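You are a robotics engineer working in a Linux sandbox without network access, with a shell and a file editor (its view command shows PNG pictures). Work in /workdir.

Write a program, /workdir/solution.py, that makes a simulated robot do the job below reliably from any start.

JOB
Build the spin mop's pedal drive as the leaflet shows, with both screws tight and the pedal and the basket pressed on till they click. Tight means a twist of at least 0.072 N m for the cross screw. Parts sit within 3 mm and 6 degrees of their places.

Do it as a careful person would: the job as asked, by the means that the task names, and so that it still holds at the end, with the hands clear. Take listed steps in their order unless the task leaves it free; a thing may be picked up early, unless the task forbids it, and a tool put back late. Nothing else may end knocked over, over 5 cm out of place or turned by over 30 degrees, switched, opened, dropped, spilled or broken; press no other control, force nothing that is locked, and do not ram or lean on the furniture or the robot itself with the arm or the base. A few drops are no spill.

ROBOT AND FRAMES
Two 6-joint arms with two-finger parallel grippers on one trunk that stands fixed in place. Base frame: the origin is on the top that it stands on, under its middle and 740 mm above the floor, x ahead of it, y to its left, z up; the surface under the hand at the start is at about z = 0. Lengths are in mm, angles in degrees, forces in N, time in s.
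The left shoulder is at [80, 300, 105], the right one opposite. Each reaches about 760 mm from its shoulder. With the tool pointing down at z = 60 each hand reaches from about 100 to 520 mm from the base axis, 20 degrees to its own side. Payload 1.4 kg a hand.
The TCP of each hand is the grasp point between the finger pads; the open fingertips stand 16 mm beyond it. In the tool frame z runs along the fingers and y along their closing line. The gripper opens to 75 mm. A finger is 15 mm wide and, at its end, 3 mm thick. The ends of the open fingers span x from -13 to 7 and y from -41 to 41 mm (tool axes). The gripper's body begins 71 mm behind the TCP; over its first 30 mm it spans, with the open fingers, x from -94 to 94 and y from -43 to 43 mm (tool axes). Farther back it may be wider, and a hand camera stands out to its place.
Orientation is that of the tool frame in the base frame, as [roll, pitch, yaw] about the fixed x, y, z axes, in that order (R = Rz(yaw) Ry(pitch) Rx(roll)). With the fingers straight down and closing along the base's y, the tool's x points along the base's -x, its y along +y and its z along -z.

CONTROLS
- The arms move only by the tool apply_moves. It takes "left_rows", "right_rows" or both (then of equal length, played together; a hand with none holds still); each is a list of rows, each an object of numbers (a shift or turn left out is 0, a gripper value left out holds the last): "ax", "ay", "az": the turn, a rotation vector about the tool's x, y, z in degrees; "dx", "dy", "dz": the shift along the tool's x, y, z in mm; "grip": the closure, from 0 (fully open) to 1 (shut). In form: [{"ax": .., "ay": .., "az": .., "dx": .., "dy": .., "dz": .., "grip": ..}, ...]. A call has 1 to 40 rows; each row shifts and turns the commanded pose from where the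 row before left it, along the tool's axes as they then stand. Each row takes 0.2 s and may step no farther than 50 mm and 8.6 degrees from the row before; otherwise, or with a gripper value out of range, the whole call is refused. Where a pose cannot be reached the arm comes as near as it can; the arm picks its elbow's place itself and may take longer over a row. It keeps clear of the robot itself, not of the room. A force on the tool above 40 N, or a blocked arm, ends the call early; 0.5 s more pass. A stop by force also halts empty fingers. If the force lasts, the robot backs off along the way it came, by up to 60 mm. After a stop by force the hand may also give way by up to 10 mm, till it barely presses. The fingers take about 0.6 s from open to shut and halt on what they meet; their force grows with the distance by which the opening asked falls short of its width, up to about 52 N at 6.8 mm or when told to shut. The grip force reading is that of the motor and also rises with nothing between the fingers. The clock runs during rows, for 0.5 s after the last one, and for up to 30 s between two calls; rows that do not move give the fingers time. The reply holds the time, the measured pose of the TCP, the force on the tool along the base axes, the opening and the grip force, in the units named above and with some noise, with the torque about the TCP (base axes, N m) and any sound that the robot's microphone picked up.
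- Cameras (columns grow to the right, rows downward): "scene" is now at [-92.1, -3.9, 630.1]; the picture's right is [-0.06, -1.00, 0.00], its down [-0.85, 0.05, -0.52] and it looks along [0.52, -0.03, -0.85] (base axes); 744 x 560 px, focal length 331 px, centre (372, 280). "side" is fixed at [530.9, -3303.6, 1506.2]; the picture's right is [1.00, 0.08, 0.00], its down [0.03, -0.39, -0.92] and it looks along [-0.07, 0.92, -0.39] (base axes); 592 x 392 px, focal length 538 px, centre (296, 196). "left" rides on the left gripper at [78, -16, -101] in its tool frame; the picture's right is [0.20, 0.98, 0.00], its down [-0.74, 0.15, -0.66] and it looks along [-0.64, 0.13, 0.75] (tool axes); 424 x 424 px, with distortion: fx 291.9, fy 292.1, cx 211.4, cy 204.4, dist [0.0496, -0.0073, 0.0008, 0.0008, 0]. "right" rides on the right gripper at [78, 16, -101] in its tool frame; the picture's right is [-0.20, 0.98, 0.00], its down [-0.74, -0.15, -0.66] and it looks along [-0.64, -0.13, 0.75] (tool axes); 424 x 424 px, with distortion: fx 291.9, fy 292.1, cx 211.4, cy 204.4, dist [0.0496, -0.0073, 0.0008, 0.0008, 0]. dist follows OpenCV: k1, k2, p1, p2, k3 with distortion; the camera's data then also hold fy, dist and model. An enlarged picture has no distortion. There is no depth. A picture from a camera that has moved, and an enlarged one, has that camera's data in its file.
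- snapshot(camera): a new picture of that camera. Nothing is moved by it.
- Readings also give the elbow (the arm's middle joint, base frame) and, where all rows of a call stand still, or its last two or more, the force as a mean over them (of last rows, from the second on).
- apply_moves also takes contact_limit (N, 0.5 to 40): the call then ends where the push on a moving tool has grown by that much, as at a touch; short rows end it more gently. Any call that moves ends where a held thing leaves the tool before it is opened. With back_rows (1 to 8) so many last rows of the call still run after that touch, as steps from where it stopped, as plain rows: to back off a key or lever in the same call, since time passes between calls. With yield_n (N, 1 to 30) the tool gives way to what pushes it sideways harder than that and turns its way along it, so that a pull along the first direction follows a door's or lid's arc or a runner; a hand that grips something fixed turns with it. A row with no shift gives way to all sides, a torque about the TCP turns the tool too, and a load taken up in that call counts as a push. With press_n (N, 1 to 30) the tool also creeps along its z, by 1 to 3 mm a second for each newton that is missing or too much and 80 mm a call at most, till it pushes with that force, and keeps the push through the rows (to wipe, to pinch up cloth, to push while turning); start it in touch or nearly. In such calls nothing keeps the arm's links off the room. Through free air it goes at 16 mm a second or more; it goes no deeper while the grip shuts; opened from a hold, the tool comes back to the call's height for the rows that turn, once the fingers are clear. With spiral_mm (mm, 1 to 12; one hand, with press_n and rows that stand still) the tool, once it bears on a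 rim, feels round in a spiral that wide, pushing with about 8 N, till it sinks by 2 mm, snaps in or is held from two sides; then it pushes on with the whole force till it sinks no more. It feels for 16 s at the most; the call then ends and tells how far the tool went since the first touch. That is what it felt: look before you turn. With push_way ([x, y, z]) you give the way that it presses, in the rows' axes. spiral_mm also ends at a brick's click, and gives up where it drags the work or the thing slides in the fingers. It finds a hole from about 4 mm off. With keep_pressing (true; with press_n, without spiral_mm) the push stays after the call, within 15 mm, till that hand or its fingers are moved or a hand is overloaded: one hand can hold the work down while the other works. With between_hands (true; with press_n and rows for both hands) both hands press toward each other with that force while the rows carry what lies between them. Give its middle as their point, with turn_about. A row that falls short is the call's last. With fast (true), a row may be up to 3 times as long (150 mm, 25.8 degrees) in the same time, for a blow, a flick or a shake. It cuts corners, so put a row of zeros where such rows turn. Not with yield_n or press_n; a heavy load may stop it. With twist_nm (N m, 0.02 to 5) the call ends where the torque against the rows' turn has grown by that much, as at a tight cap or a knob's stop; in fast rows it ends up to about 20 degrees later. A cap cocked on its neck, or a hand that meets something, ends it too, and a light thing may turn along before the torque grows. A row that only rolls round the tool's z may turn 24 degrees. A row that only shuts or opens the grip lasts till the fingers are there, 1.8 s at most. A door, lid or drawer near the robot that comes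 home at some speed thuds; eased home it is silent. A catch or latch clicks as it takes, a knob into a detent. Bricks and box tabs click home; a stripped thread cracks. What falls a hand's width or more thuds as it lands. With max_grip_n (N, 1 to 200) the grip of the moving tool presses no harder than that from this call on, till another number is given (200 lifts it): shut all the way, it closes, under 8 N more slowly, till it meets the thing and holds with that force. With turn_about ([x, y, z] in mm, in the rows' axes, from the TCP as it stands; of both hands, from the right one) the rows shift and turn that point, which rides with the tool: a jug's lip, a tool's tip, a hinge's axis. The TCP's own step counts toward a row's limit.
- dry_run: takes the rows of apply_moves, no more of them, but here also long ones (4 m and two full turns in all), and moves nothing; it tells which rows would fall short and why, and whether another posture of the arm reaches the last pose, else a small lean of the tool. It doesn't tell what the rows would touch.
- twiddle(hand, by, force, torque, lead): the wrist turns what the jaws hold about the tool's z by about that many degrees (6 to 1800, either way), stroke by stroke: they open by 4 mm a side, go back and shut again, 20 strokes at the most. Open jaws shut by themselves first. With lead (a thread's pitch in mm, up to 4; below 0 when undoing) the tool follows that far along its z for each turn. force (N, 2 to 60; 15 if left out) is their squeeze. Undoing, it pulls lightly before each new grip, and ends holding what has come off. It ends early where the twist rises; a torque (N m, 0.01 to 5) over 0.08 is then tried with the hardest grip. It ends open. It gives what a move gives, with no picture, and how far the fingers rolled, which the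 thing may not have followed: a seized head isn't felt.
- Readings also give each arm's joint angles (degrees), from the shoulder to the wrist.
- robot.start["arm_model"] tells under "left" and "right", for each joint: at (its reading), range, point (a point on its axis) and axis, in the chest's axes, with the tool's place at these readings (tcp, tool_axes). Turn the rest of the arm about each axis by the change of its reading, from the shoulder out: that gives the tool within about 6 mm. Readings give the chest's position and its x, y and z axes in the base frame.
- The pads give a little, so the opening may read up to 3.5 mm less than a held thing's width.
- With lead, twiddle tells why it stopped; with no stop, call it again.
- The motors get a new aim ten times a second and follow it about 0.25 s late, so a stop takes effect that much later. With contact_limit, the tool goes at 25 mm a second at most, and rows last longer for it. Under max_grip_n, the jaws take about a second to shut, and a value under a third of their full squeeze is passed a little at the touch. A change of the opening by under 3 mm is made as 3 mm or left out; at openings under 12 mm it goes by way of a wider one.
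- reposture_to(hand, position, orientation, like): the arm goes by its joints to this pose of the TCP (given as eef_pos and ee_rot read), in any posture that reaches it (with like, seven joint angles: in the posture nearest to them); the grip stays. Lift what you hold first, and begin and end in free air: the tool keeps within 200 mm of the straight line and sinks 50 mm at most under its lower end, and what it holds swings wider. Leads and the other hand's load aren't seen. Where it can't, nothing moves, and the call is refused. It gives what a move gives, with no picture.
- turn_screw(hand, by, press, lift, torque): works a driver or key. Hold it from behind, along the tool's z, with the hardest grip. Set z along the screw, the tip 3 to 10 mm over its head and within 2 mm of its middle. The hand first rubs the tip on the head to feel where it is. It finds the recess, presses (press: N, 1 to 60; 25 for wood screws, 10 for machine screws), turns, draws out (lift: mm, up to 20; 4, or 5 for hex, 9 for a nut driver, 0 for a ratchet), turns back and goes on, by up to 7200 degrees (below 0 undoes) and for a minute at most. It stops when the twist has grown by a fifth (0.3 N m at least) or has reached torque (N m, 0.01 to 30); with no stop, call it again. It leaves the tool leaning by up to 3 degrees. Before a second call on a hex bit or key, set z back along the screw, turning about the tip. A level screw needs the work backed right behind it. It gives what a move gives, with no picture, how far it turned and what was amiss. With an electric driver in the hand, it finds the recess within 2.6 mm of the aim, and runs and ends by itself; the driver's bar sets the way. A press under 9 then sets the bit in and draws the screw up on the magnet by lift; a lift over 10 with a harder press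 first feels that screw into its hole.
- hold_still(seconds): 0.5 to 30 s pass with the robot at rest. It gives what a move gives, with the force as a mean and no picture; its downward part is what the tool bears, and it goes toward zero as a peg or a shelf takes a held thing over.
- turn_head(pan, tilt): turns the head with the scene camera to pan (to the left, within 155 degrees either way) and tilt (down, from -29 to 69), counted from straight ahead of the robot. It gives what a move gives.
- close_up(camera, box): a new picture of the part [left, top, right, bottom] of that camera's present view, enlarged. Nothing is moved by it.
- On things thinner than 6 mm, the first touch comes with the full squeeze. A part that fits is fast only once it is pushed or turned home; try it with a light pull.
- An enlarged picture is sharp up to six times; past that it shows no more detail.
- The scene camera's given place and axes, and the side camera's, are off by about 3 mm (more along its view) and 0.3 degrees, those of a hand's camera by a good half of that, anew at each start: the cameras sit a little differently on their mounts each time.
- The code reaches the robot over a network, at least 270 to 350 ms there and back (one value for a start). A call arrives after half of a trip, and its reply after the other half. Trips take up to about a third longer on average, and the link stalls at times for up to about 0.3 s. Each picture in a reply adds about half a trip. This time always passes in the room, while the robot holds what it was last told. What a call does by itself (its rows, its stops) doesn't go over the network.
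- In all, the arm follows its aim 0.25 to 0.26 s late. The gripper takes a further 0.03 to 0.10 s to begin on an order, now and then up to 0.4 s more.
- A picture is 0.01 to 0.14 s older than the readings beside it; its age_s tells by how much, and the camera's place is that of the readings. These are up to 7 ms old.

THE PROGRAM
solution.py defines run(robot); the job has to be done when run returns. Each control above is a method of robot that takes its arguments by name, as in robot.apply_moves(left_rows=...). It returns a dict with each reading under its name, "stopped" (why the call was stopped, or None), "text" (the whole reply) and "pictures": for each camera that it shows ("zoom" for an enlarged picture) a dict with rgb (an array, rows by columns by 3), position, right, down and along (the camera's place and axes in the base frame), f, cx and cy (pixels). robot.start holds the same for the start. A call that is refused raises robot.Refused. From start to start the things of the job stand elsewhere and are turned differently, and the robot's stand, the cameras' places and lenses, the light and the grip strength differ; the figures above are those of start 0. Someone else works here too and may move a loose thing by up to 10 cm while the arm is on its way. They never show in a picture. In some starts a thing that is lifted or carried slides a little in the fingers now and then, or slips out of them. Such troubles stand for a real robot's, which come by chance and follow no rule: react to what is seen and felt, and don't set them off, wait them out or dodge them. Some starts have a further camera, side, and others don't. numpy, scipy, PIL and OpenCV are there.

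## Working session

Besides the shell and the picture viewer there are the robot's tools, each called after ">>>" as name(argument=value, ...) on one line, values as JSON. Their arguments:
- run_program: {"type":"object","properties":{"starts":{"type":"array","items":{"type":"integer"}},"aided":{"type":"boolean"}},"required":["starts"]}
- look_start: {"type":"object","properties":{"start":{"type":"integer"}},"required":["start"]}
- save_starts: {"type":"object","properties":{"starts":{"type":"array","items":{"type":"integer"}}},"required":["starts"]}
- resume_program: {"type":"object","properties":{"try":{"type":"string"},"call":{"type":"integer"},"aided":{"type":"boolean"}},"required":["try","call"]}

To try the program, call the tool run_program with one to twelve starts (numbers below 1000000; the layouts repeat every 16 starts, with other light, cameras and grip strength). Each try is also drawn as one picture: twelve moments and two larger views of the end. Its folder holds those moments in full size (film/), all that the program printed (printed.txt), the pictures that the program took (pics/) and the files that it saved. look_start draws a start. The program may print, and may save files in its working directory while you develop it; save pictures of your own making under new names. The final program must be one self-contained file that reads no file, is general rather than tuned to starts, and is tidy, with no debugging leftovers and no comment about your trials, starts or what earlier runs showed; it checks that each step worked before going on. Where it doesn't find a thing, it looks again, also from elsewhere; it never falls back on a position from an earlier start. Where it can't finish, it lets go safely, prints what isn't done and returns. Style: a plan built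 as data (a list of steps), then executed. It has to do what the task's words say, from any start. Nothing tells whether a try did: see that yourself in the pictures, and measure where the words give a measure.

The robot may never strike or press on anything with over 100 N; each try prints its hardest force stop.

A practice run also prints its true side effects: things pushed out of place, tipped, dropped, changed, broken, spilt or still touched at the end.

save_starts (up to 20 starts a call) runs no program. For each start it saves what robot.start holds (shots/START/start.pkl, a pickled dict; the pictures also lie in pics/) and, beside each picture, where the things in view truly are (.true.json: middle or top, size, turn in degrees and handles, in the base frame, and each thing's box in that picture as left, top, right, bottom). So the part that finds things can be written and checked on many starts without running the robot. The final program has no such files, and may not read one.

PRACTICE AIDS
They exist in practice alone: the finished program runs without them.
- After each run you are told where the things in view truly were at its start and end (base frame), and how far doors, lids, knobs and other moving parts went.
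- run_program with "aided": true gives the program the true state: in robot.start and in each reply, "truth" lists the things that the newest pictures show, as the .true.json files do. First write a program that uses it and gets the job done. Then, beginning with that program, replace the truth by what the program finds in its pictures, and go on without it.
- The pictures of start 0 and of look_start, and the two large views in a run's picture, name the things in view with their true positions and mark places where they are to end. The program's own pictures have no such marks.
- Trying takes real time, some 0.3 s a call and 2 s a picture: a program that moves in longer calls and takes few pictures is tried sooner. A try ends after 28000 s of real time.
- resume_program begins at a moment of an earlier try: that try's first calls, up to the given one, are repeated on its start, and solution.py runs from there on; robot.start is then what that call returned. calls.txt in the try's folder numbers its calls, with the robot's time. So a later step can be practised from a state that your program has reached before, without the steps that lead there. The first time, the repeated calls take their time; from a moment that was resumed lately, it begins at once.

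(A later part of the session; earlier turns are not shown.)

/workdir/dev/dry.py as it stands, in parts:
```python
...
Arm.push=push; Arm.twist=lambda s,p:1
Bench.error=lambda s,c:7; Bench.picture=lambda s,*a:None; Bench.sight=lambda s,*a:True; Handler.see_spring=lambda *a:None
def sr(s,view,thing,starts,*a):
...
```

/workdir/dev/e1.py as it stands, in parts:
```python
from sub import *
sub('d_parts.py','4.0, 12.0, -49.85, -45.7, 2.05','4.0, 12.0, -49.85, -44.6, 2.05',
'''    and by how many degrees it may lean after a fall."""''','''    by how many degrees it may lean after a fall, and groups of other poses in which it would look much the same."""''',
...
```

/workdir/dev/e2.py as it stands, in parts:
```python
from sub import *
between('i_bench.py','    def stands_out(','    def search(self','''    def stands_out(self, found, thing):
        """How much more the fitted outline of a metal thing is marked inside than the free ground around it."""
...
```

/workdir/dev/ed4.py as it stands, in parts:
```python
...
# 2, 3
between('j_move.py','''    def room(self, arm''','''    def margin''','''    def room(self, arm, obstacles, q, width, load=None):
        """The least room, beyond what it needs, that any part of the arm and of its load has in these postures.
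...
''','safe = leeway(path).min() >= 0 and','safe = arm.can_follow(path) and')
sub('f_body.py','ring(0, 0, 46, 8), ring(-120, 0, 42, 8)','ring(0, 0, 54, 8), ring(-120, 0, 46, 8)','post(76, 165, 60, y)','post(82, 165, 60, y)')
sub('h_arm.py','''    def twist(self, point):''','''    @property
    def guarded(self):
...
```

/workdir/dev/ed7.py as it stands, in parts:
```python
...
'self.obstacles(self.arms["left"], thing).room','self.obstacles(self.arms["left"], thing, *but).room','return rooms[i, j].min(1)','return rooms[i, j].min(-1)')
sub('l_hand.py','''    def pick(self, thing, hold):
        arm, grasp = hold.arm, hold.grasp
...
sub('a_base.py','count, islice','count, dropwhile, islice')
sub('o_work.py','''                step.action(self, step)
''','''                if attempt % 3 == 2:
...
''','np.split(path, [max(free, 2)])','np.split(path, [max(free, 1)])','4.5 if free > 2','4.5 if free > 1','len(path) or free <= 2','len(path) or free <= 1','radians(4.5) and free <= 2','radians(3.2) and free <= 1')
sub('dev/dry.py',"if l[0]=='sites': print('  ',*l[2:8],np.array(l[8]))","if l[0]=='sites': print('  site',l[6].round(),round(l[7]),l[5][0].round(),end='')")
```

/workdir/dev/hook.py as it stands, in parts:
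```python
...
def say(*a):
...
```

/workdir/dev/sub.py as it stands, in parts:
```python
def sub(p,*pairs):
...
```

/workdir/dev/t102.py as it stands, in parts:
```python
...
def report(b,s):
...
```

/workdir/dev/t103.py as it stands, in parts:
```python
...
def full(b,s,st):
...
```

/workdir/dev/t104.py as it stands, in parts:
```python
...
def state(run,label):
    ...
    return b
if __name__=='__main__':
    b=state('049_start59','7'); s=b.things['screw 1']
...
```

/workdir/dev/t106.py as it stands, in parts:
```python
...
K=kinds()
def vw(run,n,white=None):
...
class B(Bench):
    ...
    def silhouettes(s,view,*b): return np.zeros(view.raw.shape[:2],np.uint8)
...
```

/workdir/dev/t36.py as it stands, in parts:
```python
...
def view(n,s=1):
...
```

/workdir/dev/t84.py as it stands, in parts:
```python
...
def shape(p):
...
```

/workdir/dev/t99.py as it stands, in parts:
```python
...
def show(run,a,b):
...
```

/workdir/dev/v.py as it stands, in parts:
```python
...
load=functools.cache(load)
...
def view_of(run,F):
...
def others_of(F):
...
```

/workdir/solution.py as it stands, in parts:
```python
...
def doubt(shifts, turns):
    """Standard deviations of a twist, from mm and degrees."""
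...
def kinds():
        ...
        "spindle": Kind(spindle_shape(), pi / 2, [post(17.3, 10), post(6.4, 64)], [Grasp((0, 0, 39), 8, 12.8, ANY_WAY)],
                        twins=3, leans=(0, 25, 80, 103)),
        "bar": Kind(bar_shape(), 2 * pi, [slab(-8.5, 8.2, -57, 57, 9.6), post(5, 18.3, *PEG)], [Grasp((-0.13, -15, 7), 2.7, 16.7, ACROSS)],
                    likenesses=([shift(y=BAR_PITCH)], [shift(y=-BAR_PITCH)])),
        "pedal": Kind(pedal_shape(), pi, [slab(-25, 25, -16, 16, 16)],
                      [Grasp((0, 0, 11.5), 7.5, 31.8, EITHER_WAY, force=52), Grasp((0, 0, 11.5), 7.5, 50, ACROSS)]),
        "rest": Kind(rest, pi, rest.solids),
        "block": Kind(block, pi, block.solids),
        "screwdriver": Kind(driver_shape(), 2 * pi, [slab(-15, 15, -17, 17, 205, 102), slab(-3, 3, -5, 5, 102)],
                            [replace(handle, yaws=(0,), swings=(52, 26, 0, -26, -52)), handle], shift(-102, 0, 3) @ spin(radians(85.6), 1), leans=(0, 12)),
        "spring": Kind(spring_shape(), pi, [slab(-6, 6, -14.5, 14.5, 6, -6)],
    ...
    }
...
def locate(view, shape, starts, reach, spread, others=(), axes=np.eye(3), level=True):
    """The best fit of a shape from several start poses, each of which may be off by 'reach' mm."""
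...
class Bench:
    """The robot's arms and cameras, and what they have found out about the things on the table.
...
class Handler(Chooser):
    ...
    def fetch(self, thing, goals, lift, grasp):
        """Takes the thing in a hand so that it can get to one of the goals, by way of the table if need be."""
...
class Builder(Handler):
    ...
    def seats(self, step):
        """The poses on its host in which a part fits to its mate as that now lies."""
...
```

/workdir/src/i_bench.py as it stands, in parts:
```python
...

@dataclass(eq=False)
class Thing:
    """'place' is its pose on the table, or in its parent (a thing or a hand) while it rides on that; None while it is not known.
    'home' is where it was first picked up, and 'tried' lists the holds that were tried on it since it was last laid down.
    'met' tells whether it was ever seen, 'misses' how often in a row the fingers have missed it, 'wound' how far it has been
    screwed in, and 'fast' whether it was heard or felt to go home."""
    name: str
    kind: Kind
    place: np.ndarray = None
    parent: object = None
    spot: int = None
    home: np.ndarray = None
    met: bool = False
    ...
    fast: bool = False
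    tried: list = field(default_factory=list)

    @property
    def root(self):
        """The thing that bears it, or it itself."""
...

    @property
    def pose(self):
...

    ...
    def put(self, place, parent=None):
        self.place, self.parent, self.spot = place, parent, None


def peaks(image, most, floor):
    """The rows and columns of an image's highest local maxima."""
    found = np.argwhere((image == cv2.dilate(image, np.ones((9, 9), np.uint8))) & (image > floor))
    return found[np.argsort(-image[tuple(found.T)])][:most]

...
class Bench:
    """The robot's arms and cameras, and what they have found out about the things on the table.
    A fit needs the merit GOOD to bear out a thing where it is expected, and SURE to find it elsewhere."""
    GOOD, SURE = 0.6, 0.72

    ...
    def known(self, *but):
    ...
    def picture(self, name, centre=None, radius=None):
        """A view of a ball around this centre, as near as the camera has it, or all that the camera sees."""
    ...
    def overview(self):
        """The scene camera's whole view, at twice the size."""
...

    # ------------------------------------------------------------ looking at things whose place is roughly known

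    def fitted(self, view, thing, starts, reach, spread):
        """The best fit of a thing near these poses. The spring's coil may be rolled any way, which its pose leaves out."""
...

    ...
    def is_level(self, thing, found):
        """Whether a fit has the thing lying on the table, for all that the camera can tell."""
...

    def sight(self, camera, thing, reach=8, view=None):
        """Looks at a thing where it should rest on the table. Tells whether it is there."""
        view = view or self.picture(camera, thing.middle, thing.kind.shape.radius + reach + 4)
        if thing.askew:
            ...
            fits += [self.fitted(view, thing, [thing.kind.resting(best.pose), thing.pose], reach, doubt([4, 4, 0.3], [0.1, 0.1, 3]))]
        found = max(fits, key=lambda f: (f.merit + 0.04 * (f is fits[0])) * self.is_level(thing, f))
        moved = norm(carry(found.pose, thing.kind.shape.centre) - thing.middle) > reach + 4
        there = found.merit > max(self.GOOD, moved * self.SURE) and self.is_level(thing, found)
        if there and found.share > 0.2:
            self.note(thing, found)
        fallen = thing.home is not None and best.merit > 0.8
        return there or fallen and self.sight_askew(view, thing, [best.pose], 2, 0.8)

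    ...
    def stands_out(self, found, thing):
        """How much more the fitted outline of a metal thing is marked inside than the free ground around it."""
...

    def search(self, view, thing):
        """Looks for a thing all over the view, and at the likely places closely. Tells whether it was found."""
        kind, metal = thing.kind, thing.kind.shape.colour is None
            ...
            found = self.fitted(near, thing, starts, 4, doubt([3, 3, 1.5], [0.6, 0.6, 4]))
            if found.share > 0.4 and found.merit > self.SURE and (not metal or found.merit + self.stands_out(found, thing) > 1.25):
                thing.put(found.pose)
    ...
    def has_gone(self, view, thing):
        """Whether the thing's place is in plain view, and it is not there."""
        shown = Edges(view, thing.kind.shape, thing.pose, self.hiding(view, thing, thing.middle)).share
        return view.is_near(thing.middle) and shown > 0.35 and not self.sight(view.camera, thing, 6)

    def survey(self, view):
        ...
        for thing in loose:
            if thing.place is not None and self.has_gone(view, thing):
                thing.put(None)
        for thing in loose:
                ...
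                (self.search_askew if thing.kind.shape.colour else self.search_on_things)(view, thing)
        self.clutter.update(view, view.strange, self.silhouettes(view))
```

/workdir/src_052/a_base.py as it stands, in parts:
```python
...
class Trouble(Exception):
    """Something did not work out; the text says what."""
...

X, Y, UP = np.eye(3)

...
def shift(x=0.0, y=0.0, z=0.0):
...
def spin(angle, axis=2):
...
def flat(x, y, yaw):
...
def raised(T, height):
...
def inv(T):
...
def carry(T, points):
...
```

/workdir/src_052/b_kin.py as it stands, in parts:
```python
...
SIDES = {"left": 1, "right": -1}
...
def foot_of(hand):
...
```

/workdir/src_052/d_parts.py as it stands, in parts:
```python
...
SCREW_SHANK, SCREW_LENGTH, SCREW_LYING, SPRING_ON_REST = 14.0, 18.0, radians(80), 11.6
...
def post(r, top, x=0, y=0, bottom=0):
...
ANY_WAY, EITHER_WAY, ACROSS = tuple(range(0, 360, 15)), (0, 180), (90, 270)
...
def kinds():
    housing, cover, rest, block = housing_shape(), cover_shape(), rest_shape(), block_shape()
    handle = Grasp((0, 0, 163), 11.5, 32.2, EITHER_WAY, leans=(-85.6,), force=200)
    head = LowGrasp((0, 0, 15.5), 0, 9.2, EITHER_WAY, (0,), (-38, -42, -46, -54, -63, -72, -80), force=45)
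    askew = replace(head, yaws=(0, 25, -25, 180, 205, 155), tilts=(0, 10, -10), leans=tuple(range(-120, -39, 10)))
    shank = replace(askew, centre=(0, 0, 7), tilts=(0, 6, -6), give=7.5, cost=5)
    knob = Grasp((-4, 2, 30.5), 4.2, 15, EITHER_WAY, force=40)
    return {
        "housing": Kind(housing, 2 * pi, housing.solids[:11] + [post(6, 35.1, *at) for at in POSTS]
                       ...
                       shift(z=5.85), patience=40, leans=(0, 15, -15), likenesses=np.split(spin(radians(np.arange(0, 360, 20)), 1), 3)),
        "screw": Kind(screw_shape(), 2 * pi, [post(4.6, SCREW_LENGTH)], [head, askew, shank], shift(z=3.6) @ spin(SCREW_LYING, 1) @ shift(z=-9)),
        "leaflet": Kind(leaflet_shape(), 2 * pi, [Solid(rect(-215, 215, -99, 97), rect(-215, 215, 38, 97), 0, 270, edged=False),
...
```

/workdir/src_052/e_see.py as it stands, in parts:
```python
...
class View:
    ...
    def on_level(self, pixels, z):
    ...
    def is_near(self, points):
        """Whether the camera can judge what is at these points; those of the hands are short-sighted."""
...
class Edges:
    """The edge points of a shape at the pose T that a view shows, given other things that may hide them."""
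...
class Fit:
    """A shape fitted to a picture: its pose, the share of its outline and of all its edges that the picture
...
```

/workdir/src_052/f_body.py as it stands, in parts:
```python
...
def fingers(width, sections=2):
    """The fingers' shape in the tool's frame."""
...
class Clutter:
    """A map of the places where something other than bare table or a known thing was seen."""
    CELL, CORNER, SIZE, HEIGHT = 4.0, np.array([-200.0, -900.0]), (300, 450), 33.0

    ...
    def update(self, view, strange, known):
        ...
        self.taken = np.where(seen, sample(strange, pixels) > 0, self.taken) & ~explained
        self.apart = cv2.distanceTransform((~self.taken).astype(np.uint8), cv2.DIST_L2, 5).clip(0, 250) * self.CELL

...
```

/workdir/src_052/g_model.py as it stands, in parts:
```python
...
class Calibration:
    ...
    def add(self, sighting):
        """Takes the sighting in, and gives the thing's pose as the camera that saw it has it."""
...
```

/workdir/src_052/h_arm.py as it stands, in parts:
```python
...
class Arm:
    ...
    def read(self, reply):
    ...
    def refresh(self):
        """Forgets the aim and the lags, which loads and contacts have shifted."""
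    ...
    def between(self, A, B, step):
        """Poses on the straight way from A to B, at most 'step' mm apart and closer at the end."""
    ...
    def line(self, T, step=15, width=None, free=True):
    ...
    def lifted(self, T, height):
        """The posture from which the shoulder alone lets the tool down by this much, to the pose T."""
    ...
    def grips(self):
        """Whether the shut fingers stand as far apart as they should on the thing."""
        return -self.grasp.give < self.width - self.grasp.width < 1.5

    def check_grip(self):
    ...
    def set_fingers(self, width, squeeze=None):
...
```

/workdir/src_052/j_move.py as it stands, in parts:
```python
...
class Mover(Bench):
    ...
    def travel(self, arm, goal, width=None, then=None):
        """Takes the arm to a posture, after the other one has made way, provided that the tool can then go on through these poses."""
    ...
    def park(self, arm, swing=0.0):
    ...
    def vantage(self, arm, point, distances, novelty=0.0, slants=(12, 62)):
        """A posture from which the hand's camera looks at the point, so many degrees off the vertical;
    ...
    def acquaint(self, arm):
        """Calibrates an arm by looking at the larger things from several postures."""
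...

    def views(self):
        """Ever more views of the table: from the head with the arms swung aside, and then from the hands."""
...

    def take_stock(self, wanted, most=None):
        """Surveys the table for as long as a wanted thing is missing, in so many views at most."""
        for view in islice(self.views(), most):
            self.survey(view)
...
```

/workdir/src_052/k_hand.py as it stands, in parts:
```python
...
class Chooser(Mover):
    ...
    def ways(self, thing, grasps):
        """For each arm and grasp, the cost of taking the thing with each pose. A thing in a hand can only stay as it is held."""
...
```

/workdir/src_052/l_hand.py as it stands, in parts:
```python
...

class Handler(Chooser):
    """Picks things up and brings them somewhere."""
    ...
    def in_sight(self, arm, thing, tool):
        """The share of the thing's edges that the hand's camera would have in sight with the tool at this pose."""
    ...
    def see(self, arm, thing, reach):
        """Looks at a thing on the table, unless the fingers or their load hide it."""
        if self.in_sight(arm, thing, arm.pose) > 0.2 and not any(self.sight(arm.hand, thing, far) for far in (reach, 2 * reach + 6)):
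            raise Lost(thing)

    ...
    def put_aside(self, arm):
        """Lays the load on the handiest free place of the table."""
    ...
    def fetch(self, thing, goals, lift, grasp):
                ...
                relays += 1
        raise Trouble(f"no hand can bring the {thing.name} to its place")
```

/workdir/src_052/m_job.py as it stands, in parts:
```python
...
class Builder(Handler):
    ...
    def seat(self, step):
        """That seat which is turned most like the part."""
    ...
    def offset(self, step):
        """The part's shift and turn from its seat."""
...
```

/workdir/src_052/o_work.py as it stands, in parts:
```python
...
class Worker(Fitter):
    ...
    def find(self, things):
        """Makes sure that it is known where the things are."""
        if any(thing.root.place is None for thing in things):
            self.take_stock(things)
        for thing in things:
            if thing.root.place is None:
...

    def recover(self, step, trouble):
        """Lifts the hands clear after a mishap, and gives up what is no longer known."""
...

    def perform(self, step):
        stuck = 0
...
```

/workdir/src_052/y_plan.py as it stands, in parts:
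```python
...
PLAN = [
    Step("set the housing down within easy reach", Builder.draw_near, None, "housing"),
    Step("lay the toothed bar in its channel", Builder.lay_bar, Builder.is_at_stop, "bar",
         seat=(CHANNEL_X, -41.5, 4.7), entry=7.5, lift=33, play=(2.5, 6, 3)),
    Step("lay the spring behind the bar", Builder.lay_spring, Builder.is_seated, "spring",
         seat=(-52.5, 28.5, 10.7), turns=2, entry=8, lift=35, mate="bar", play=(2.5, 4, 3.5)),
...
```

View /workdir/pics/a.png

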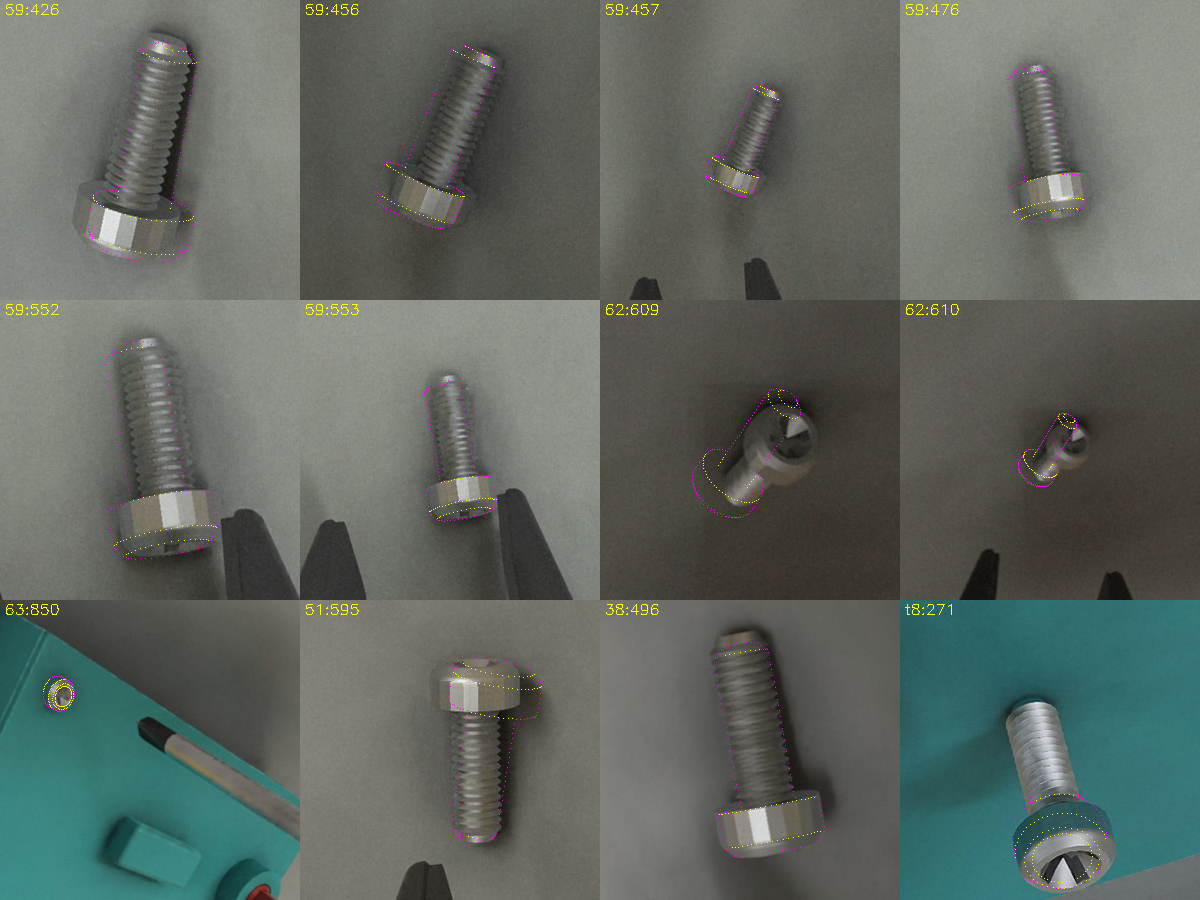

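```bash
cd /workdir; cat > dev/ed8.py <<'E'
from sub import *
sub('h_arm.py','''        """Whether the shut fingers stand as far apart as they should on the thing."""
        return -self.grasp.give < self.width - self.grasp.width < 1.5
''','''        """Whether the shut fingers stand as far apart as they should on the thing, which may settle a little once it is lifted."""
        below, above = (0.5, 3.0) if self.load else (0.0, 1.5)
        return -self.grasp.give - below < self.width - self.grasp.width < above
''')
sub('d_parts.py','11.5, 32.2, EITHER_WAY','11.5, 32.6, EITHER_WAY',
'''give=7.5, cost=5)
''','''give=7.5, cost=5)
    crosswise = replace(shank, centre=(0, 0, 10), width=20, yaws=(50, -50, 85, 130, 230, 265), give=18.3, cost=30)
''','''[post(4.6, SCREW_LENGTH)], [head, askew, shank], shift(z=3.6)''','''[post(4.6, SCREW_LENGTH)], [head, askew, shank, crosswise],
                      shift(z=3.6)''')
sub('f_body.py','''a known thing was seen."""''','''a known thing was seen.
    Mere slivers are left out: they are the fringes of the arms and of their shadows."""''',
'''        self.apart = cv2.distanceTransform((~self.taken).astype(np.uint8), cv2.DIST_L2, 5)''',
'''        solid = cv2.morphologyEx(self.taken.astype(np.uint8), cv2.MORPH_OPEN, np.ones((5, 5), np.uint8))
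        self.apart = cv2.distanceTransform(1 - solid, cv2.DIST_L2, 5)''')
sub('i_bench.py','''@dataclass(eq=False)
class Thing:''','''@dataclass
class Clue:
    """A point at which a missing thing last was, or at which something like it was seen from 'eye'."""
    point: np.ndarray
    eye: np.ndarray = None
    followed: bool = False


@dataclass(eq=False)
class Thing:''',
'''    tried: list = field(default_factory=list)
''','''    tried: list = field(default_factory=list)
    clues: list = field(default_factory=list)
''',
'''        self.place, self.parent, self.spot = place, parent, None
''','''        self.place, self.parent, self.spot = place, parent, None

    def lose(self):
        """Gives up its place, which remains a clue for the search."""
        self.clues = [] if self.root.place is None else [Clue(self.middle * [1, 1, 0])]
        self.put(None)
''',
'''and SURE to find it elsewhere."""
    GOOD, SURE = 0.6, 0.72''','''and SURE to find it elsewhere."""
    FAINT, GOOD, SURE = 0.53, 0.6, 0.72''',
'''    def sight(self, camera, thing, reach=8, view=None):
        """Looks at a thing where it should rest on the table. Tells whether it is there."""
''','''    def is_faint(self, thing, found, spread):
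        """Whether a weak fit is that of bare metal that hardly stands out from the table, and fits worse if turned otherwise."""
        if thing.kind.shape.colour or found.merit < self.FAINT:
            return False
        middle = carry(found.pose, thing.kind.shape.centre)
        turned = shift(*middle) @ spin(radians(np.r_[180, 45:316:15])) @ shift(*-middle) @ found.pose
        return self.fitted(found.view, thing, turned, 4, spread).merit < found.merit - 0.03

    def sight(self, camera, thing, reach=8, view=None, lenient=False):
        """Looks at a thing where it should rest on the table. Tells whether it is there.
        A fit that has slid out of sight, behind the fingers or off the picture, proves nothing."""
''',
'''        found = max(fits, key=lambda f: (f.merit + 0.04 * (f is fits[0])) * self.is_level(thing, f))
        moved = norm(carry(found.pose, thing.kind.shape.centre) - thing.middle) > reach + 4
        there = found.merit > max(self.GOOD, moved * self.SURE) and self.is_level(thing, found)
''','''        least = 0.4 * self.shown(view, thing)
        sound = [f for f in fits if f.share >= least and self.is_level(thing, f)]
        found = max(sound, key=lambda f: f.merit + 0.04 * (f is fits[0]), default=Fit(view, thing.pose))
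        moved = norm(carry(found.pose, thing.kind.shape.centre) - thing.middle) > reach + 4
        there = found.merit > max(self.GOOD, moved * self.SURE) or lenient and not moved and self.is_faint(thing, found, spread)
''',
'''        fallen = thing.home is not None and best.merit > 0.8
''','''        fallen = thing.home is not None and best.merit > 0.8 and best.share >= least
''',
'''    # ------------------------------------------------------------ looking at things whose place is roughly known
''','''    def shown(self, view, thing):
        """The share of a thing's edges that the view should show."""
        return Edges(view, thing.kind.shape, thing.pose, self.hiding(view, thing, thing.middle)).share

    # ------------------------------------------------------------ looking at things whose place is roughly known
''',
'''        shown = Edges(view, thing.kind.shape, thing.pose, self.hiding(view, thing, thing.middle)).share
        return view.is_near(thing.middle) and shown > 0.35 and''','''        return view.is_near(thing.middle) and self.shown(view, thing) > 0.35 and''',
'''    def search(self, view, thing):
''','''    def convinces(self, found, thing):
        """Whether a fit is that of a missing thing. A fair one is kept as a clue, and counts once it is also seen from elsewhere."""
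        score = found.merit + (1 if thing.kind.shape.colour else self.stands_out(found, thing))
        point, eye = carry(found.pose, thing.kind.shape.centre), found.view.pose[:3, 3]
        bases = [norm(clue.eye - eye) for clue in thing.clues if clue.eye is not None and norm((clue.point - point)[:2]) < 14]
        if score > 0.9 and not bases:
            thing.clues.append(Clue(point, eye))
        return found.merit > self.SURE and score > 1.25 or score > 0.9 and max(bases, default=0) > 60

    def search(self, view, thing):
''',
'''found.merit > self.SURE and (not metal or found.merit + self.stands_out(found, thing) > 1.25):''',
'''found.merit > (self.GOOD if metal else self.SURE) and (not metal or self.convinces(found, thing)):''',
'''        """Whether a fit is that of a missing thing. A fair''','''        """Whether a fit is that of a missing metal thing. A fair''',
'''(1 if thing.kind.shape.colour else self.stands_out(found, thing))''','''self.stands_out(found, thing)''',
'''self.has_gone(view, thing):
                thing.put(None)''','''self.has_gone(view, thing):
                thing.lose()''',
'''        self.clutter.update(view, view.strange, self.silhouettes(view))''','''        if view.camera == "scene":
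            self.clutter.update(view, view.strange, self.silhouettes(view))''')
between('j_move.py','    def views(self):','    def take_stock','''    def lookouts(self, wanted):
        """The arms, points and distances for a search with the hands: a round of the table, before which the clues come."""
        for (far, bearing), arm in product(((190, 75), (260, 35), (420, 25), (420, -10), (230, -20), (400, -40), (200, -70)), self.arms.values()):
            for clue in [clue for thing in wanted if thing.root.place is None for clue in thing.root.clues if not clue.followed][:3]:
                clue.followed = True
                yield self.arms["left" if clue.point[1] > 0 else "right"], clue.point, (210, 280)
            yield arm, carry(foot_of(arm.hand) @ spin(radians(bearing) * SIDES[arm.hand]), far * X), (280, 340)

    def views(self, wanted):
        """Ever more views of the table: from the head with the arms swung aside, and then from the hands."""
        for swing in (0, -65, 50):
            for arm in self.arms.values():
                with suppress(Trouble):
                    self.park(arm, radians(swing) * SIDES[arm.hand])
            yield self.overview()
        for arm, point, distances in self.lookouts(wanted):
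            with suppress(Trouble):
                self.acquaint(arm)
                self.travel(arm, self.vantage(arm, point, distances), 0)
                yield self.picture(arm.hand)

''')
sub('j_move.py','islice(self.views(), most)','islice(self.views(set(wanted)), most)')
sub('l_hand.py','''class Handler(Chooser):''','''class Unhandy(Trouble):
    """There is no hold in which a thing could be brought to its place."""


class Handler(Chooser):''',
'''        if self.in_sight(arm, thing, arm.pose) > 0.2 and not any(self.sight(arm.hand, thing, far) for far in (reach, 2 * reach + 6)):
''','''        looks = (self.sight(arm.hand, thing, far, lenient=far > reach) for far in (reach, 2 * reach + 6))
        if self.in_sight(arm, thing, arm.pose) > 0.2 and not any(looks):
''','raise Trouble(f"no hand can bring','raise Unhandy(f"no hand can bring')
between('o_work.py','    def recover(','    def perform(','''    def clear_hand(self, arm, step):
        """Lifts a hand clear after a mishap. A load that has shifted in the fingers is laid down, to be taken anew."""
        thing, host = arm.load, self.things[step.host]
        shifted = thing and not thing.fast and not arm.grips and arm.width > 2
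        if shifted:
            width = max(arm.width, arm.grasp.width)
            arm.grasp = replace(arm.grasp, width=width, give=width - 2)
        elif thing and (thing.fast or not arm.grips):
            arm.load = None
            if step.entry and thing.name == step.part and host.root.place is not None and norm(self.offset(step)[:2]) < 15:
                thing.put(self.seat(step), host)
            else:
                thing.lose()
        with suppress(Trouble, self.robot.Refused):
            if arm.grasp and arm.grips and not arm.load:
                arm.set_fingers(arm.grasp.width + 2 * self.LET_GO)
            if min(arm.pose[2, 3], arm.load.pose[2, 3] if arm.load else np.inf) < 85:
                arm.line(raised(arm.pose, 40), 5, free=False)
            if shifted:
                self.put_aside(arm)

    def recover(self, step, trouble):
        """Clears the hands after a mishap, and gives up what is no longer known."""
        reply, part = self.robot.hold_still(seconds=0.5), self.things[step.part]
        for arm in self.arms.values():
            arm.read(reply)
            arm.station = None
        for arm in sorted(self.arms.values(), key=lambda arm: arm.load is not None):
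            arm.refresh()
            self.clear_hand(arm, step)
        if isinstance(trouble, Lost) or part.place is not None and not part.parent and (part.askew or isinstance(trouble, Unhandy)):
            thing = trouble.thing if isinstance(trouble, Lost) else part
            place, parent = thing.place, thing.parent
            thing.lose()
            if parent:
                self.take_stock([thing], 3)
                if thing.place is None:
                    thing.put(place, parent)

''')
sub('dev/dry.py','Bench.sight=lambda s,*a:True','Bench.sight=lambda s,*a,**k:True')
E
python dev/ed8.py && sed -n 136,149p src/h_arm.py; grep -n "views(\|\.sight(" src/[m-z]*.py; head -20 dev/lib.py | cut -c1-200; cat > dev/t108.py <<'E'
from v import *
import t106,types
class B(Bench):
    def __init__(s): pass
    def hiding(s,view,thing,at): return s.o
    def error(s,c): return 7
    def note(s,t,f): s.got=f
b=B()
for run,ns in (('049_start59',(424,427,457,477,550,553)),('049_start62',(610,)),('049_start51',(596,)),('048_start38',(496,))):
    L=load(run)
    for n in ns:
        F=[F for F in L['fits'] if F['n']==n and 'screw ' in F['name']]
        if not F: continue
        F=F[0]; t=Thing('screw 1',K['screw'],F['starts'][0]); b.o=others_of(F); b.got=None; v=view_of(run,F)
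        print(run,n,b.sight('right',t,F['reach'],v),b.sight('right',t,F['reach'],v,True),b.got and round(b.got.merit,2))
for run,n,reach in (('052_start101',492,12),('052_start101',494,4),('052_start101',495,14),('052_start101',518,12),('052_start101',519,30),('052_start108',595,12)):
    v=t106.vw(run,n); b.o=[(fingers(19.2),v.pose@inv(t106.M))]; p=v.on_level(v.size/2,3.6)
    print(n,[bool(b.sight('right',Thing('screw 1',K['screw'],flat(*p[:2],radians(y))@K['screw'].lie),reach,v,True)) for y in (24,204)])
# how often would the share rule refuse a logged good sighting?
r=[]
for run in ('049_start59','049_start51'):
    L=load(run); seen=set()
    for F in L['fits']:
        if F['n'] in seen or F['held'] or F['name'] in('spring','leaflet') or F['n'] not in L['pics'] or F['n']%2: continue
        seen.add(F['n']); k=K[F['name'].rstrip(' 12')]; v=view_of(run,F); o=others_of(F)
        r.append((round(Edges(v,k.shape,F['found'],o,60).share/max(Edges(v,k.shape,F['starts'][0],o,60).share,.01),2),F['name'],F['n']))
print(len(r),sorted(r)[:5])
E
time timeout 100 python dev/t108.py
```

```text
        surprise = (np.abs(last) > radians(0.1)) * np.clip(self.q - self.aim - self.lag[side], -0.02, 0.02)
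        usual = np.clip(surprise, -0.006, 0.006)
        self.lag[side] += 0.2 * usual
        self.lag += surprise - 0.85 * usual

    def refresh(self):
        """Forgets the aim and the lags, which loads and contacts have shifted."""
        self.aim, self.lag = None, self.LAG.copy()

    def between(self, A, B, step):
        """Poses on the straight way from A to B, at most 'step' mm apart and closer at the end."""
        twist = to_twist(inv(A) @ B)
        n = int(max(norm(twist[:3]), 250 * norm(twist[3:])) / step) + 1
        return np.array([A @ from_twist(twist * k / n) for k in [*range(1, n), n - 0.4, n - 0.1, n]])
import glob,pickle,time,sys
sys.path.insert(0,'/workdir/dev')
for _f in sorted(glob.glob('/workdir/src/[a-y]_*.py')): exec(compile(open(_f).read(),_f,'exec'))
from util import sheet, load
np.set_printoptions(precision=2,suppress=True,linewidth=170)
def overlay(view,items,others=(),scale=2):
    im=cv2.resize(view.raw,None,fx=scale,fy=scale,interpolation=cv2.INTER_CUBIC)
    for shape,T in items:
        e=Edges(view,shape,T,others,2500)
        if not len(e.points): continue
        at,_=e.drawn(inv(view.pose)@T)
        for a,o in zip(((at+.5)*scale-.5).round().astype(int),e.outline):
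            cv2.circle(im,tuple(map(int,a)),1 if scale>1.5 else 0,(255,0,255) if o else (255,255,0),-1)
    return im
def bundle(build,x,step,items,pose_of,reach=(4,3,2.5,2.5,2.5,2.5)):
    """items: (view, others, key); pose_of(x,key) -> pose. Least squares on the distance to found edge points."""
    from scipy.spatial import cKDTree
    from scipy.optimize import least_squares
    x0=x.copy()
    for r in reach:
049_start59 424 True True 0.75
049_start59 427 True True 0.66
049_start59 457 True True 0.71
049_start59 477 True True 0.77
049_start59 550 True True 0.73
049_start59 553 False True 0.6
049_start62 610 False False None
049_start51 596 True True 0.62
048_start38 496 False True 0.57
492 [False, False]
494 [False, False]
495 [False, False]
518 [False, False]
519 [False, False]
595 [False, False]
280 [(np.float64(0.88), 'housing', 348), (np.float64(0.91), 'cover', 674), (np.float64(0.91), 'cover', 764), (np.float64(0.91), 'housing', 408), (np.float64(0.92), 'cover', 656)]
real	0m10.242s
user	0m10.329s
sys	0m0.216s
```

```bash
cd /workdir; cat > dev/t109.py <<'E'
from t104 import *
def clean(b):
    solid = cv2.morphologyEx(b.clutter.taken.astype(np.uint8), cv2.MORPH_OPEN, np.ones((5, 5), np.uint8)); b.clutter.apart=cv2.distanceTransform(1-solid,cv2.DIST_L2,5).clip(0,250)*4
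if __name__=='__main__':
  for run,name,st,places in (('049_start59','screw 1',7,[(165,-285),(160,-330)]),('049_start53','screw 2',8,[(608,-141),(640,-120),(590,-40)])):
    b=state(run,'7'); clean(b); s=b.things[name]; print(run,s.middle.round(),report(b,s),full(b,s,PLAN[st]))
    for p in places:
        o=[]
        for yaw in range(2,360,20):
            s.put(flat(*p,radians(yaw))@s.kind.lie); c=min((c.min(),s.kind.grasps.index(g)) for (a,g),c in b.ways(s,s.kind.grasps).items()); o.append('-' if c[0]==np.inf else str(c[1]))
        s.put(flat(*p,radians(182))@s.kind.lie); print(p,''.join(o),full(b,s,PLAN[st]))
E
time timeout 100 python dev/t109.py
```

```text
049_start59 [ 180. -325.    4.] r0 4 (-46, 0, 0) | r1 4 (-50, 0, 0) | r2 11 (-60, 25, 0) | r3 38 (-50, 50, 0) 8/18
(165, -285) 1-11111113-3311011 inf/58
(160, -330) 333111111333100011 inf/63
049_start53 [ 557. -143.    4.] r0 4 (-42, 180, 0) | r1 3 (-60, 180, 0) | r2 10 (-60, 180, 0) | r3 36 (-60, 230, 0) 9/16
(608, -141) 111111111101111111 16/17
(640, -120) 111231311111231311 9/18
(590, -40) ------------------ inf/inf
real	0m13.217s
user	0m14.052s
sys	0m0.128s
```

```bash
cd /workdir; cat > dev/t110.py <<'E'
from t109 import *
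import t106
b=state('049_start59','7'); clean(b); b.dice=np.random.default_rng(0)
s=b.things['screw 2']; P=s.place; s.lose(); s.clues.append(Clue(np.array([608,-141,3.6]),np.array([-90,0,630.])))
Bench.overview=lambda s:'o'
for k,v in enumerate(islice(b.views({s}),7)): print(k,v,[a.pose[:3,3].round() for a in b.arms.values()])
s.put(P)
# a shifted load
d=b.things['screwdriver']; st=PLAN[11]
hold=b.fetch(d,b.things['cover'].pose@b.seats(st),st.lift,d.kind.grasps[0]); a=hold.arm
a.width=34.5; print('grips',a.grips); a.width=24; print('grips',a.grips)
b.recover(st,Trouble('x')); print('load',a.load,d.parent,d.middle.round(),a.width)
hold=b.fetch(d,b.things['cover'].pose@b.seats(st),st.lift,d.kind.grasps[0]); hold.arm.width=0; b.recover(st,Trouble('x')); print(d.place,d.clues)
b.recover(PLAN[8],Unhandy('x')); print(s.place,s.clues)
t=Thing('screw 1',t106.K['screw']); t106.b.o=[]
for n in (538,660,661):
    try: v=t106.vw('052_start101',n)
    except KeyError: continue
    p=v.on_level(v.size/2,3.6); f=locate(v,t.kind.shape,flat(*p[:2],np.linspace(0,2*pi,25,endpoint=False))@t.kind.lie,4,doubt([3,3,1.5],[.6,.6,4]))
    print(n,p.round(),f.merit,t106.b.convinces(f,t),len(t.clues))
E
(timeout 80 python dev/dry.py 3 5 11 > dev/d1.txt 2>&1 &) ; timeout 80 python dev/t110.py; python dev/build.py; awk 'length>150' solution.py; grep -c "say(\|_dump" solution.py; python -m pyflakes solution.py 2>/dev/null; python -c "import solution"; sleep 12; cat dev/d1.txt | cut -c1-220
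```

```text
0 o [array([260., 300., 197.]), array([ 263., -303.,  194.])]
1 o [array([145., 117., 195.]), array([ 148., -128.,  188.])]
2 o [array([187., 454., 195.]), array([ 197., -447.,  190.])]
3 None [array([260., 300., 197.]), array([ 465., -228.,   73.])]
4 None [array([260., 300., 197.]), array([ 527., -172.,  104.])]
5 None [array([112., 466., 154.]), array([ 262., -301.,  191.])]
6 None [array([260., 300., 197.]), array([ 111., -451.,  151.])]
grips True
grips False
load None None [ 223. -139.   11.] 36.6
None [Clue(point=array([ 223.33, -139.05,    0.  ]), eye=None, followed=False)]
None [Clue(point=array([ 521.21, -221.01,    0.  ]), eye=None, followed=False)]
538 [ 609. -139.    4.] 0.6828967642526964 False 1
660 [ 550. -130.    4.] 0.6555145592341444 False 2
                            [replace(handle, yaws=(0,), swings=(52, 26, 0, -26, -52)), handle], shift(-102, 0, 3) @ spin(radians(85.6), 1), leans=(0, 12)),
0
```

```bash
cd /workdir; cat dev/d1.txt | cut -c1-220; python - <<'E'
import sys; sys.path.insert(0,'dev')
from sub import *
sub('d_parts.py','''handle], shift(-102, 0, 3)''','''handle],
                            shift(-102, 0, 3)''')
sub('o_work.py','''        if any(thing.root.place is None for thing in things):
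            self.take_stock(things)
''','''        for _ in range(2):
            if any(thing.root.place is None for thing in things):
                self.take_stock(things)
''')
import glob,re
for f in sorted(glob.glob('runs/04[89]_*/log.txt')):
    m=re.findall(r'\[\d+ (\d+)s\] === STATE.*wall ([\d.]+)',open(f).read())
    n=int(f.split('start')[1].split('/')[0])
    if m: print(f[5:8],'L%d'%(n%16),m[-1],round(float(m[-1][1])*60/int(m[-1][0]),1),end=' | ')
E
python dev/build.py; awk 'length>150' solution.py; python - <<'E'
import ast,re
s=open('/workdir/solution.py').read(); t=ast.parse(s)
names={n.name for n in ast.walk(t) if isinstance(n,(ast.FunctionDef,ast.ClassDef))}|{x.id for n in t.body if isinstance(n,ast.Assign) for x in ast.walk(n.targets[0]) if isinstance(x,ast.Name)}
print('\nunused',[n for n in names if len(re.findall(r'\b'+n+r'\b',s))<2], len(s.splitlines()))
E
diff src_052/solution.txt solution.py | grep -c '^[<>]'
```

```text
3 rows 6219 cpu [2, 0, 0, 0, 0, 0, 0, 2, 1, 0, 0, 1, 0, 0, 1, 0]
  site [180.  -9.] 180 73.0   bar 4 | spring 7 | yellow 1 | spindl 1 | white  1 | cover 3 | screw  inf/21 | screw  8 | screw  inf/16 | screw  8 | screwd 12/13 | screwd 8 | screwd 1 | pedal 10/9 | pedal 2 | basket 2
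  (made up screw 2 )
5 rows 5554 cpu [2, 0, 0, 0, 0, 0, 0, 2, 2, 0, 0, 1, 1, 0, 0, 0]
  site [400. -11.] 0 78.0   bar 4 | spring 7 | yellow 2 | spindl 2 | white  1 | cover 5 | screw  inf/17 | screw  8 | screw  10/16 | screwd 9 | screwd 9/12 | screwd 1 | pedal 5 | basket 3
  (made up screw 1 )
  (made up screw 2 )
11 rows 6059 cpu [2, 0, 0, 0, 0, 0, 0, 2, 2, 0, 0, 0, 1, 0, 1, 0]
  site [255. 115.] -150 73.0   bar 4 | spring 6 | yellow 3 | spindl 1 | white  1 | cover 2 | screw  inf/18 | screw  8 | screw  inf/20 | screw  8 | screwd 7 | screwd 5 | screwd 1 | pedal inf/8 | pedal 2 | basket 3
048 L0 ('1985', '123.5') 3.7 | 048 L1 ('1951', '130.0') 4.0 | 048 L2 ('3234', '177.3') 3.3 | 048 L3 ('1084', '50.4') 2.8 | 048 L4 ('1846', '116.8') 3.8 | 048 L6 ('1669', '124.3') 4.5 | 048 L7 ('1979', '113.7') 3.4 | 048 L8 ('1918', '132.2') 4.1 | 048 L10 ('1034', '36.0') 2.1 | 048 L11 ('1953', '120.3') 3.7 | 048 L14 ('786', '36.4') 2.8 | 048 L15 ('1241', '64.9') 3.1 | 049 L0 ('1673', '105.5') 3.8 | 049 L2 ('1831', '136.8') 4.5 | 049 L3 ('1827', '95.1') 3.1 | 049 L4 ('1794', '126.7') 4.2 | 049 L5 ('1583', '97.9') 3.7 | 049 L9 ('1671', '98.0') 3.5 | 049 L10 ('233', '7.7') 2.0 | 049 L11 ('1903', '91.1') 2.9 | 049 L12 ('1812', '105.2') 3.5 | 049 L13 ('1824', '111.3') 3.7 | 049 L14 ('2048', '103.7') 3.0 | 049 L15 ('1738', '93.8') 3.2 | 
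unused ['__post_init__', 'Y'] 2995
156
```

```bash
cd /workdir; grep -n "\bY\b" src/*.py; sed -i 's/^X, Y, UP = np.eye(3)$/X, UP = np.eye(3)[[0, 2]]/' src/a_base.py; python dev/build.py; grep -n "\bY\b\|^X, " solution.py; python -c "
import solution as s; print(s.X,s.UP,len(s.PLAN)); s.kinds()"; rm -rf __pycache__; cp -r src src_053; cp solution.py src_053/solution.txt
```

```text
src/a_base.py:26:X, Y, UP = np.eye(3)
26:X, UP = np.eye(3)[[0, 2]]
[1. 0. 0.] [0. 0. 1.] 16
```

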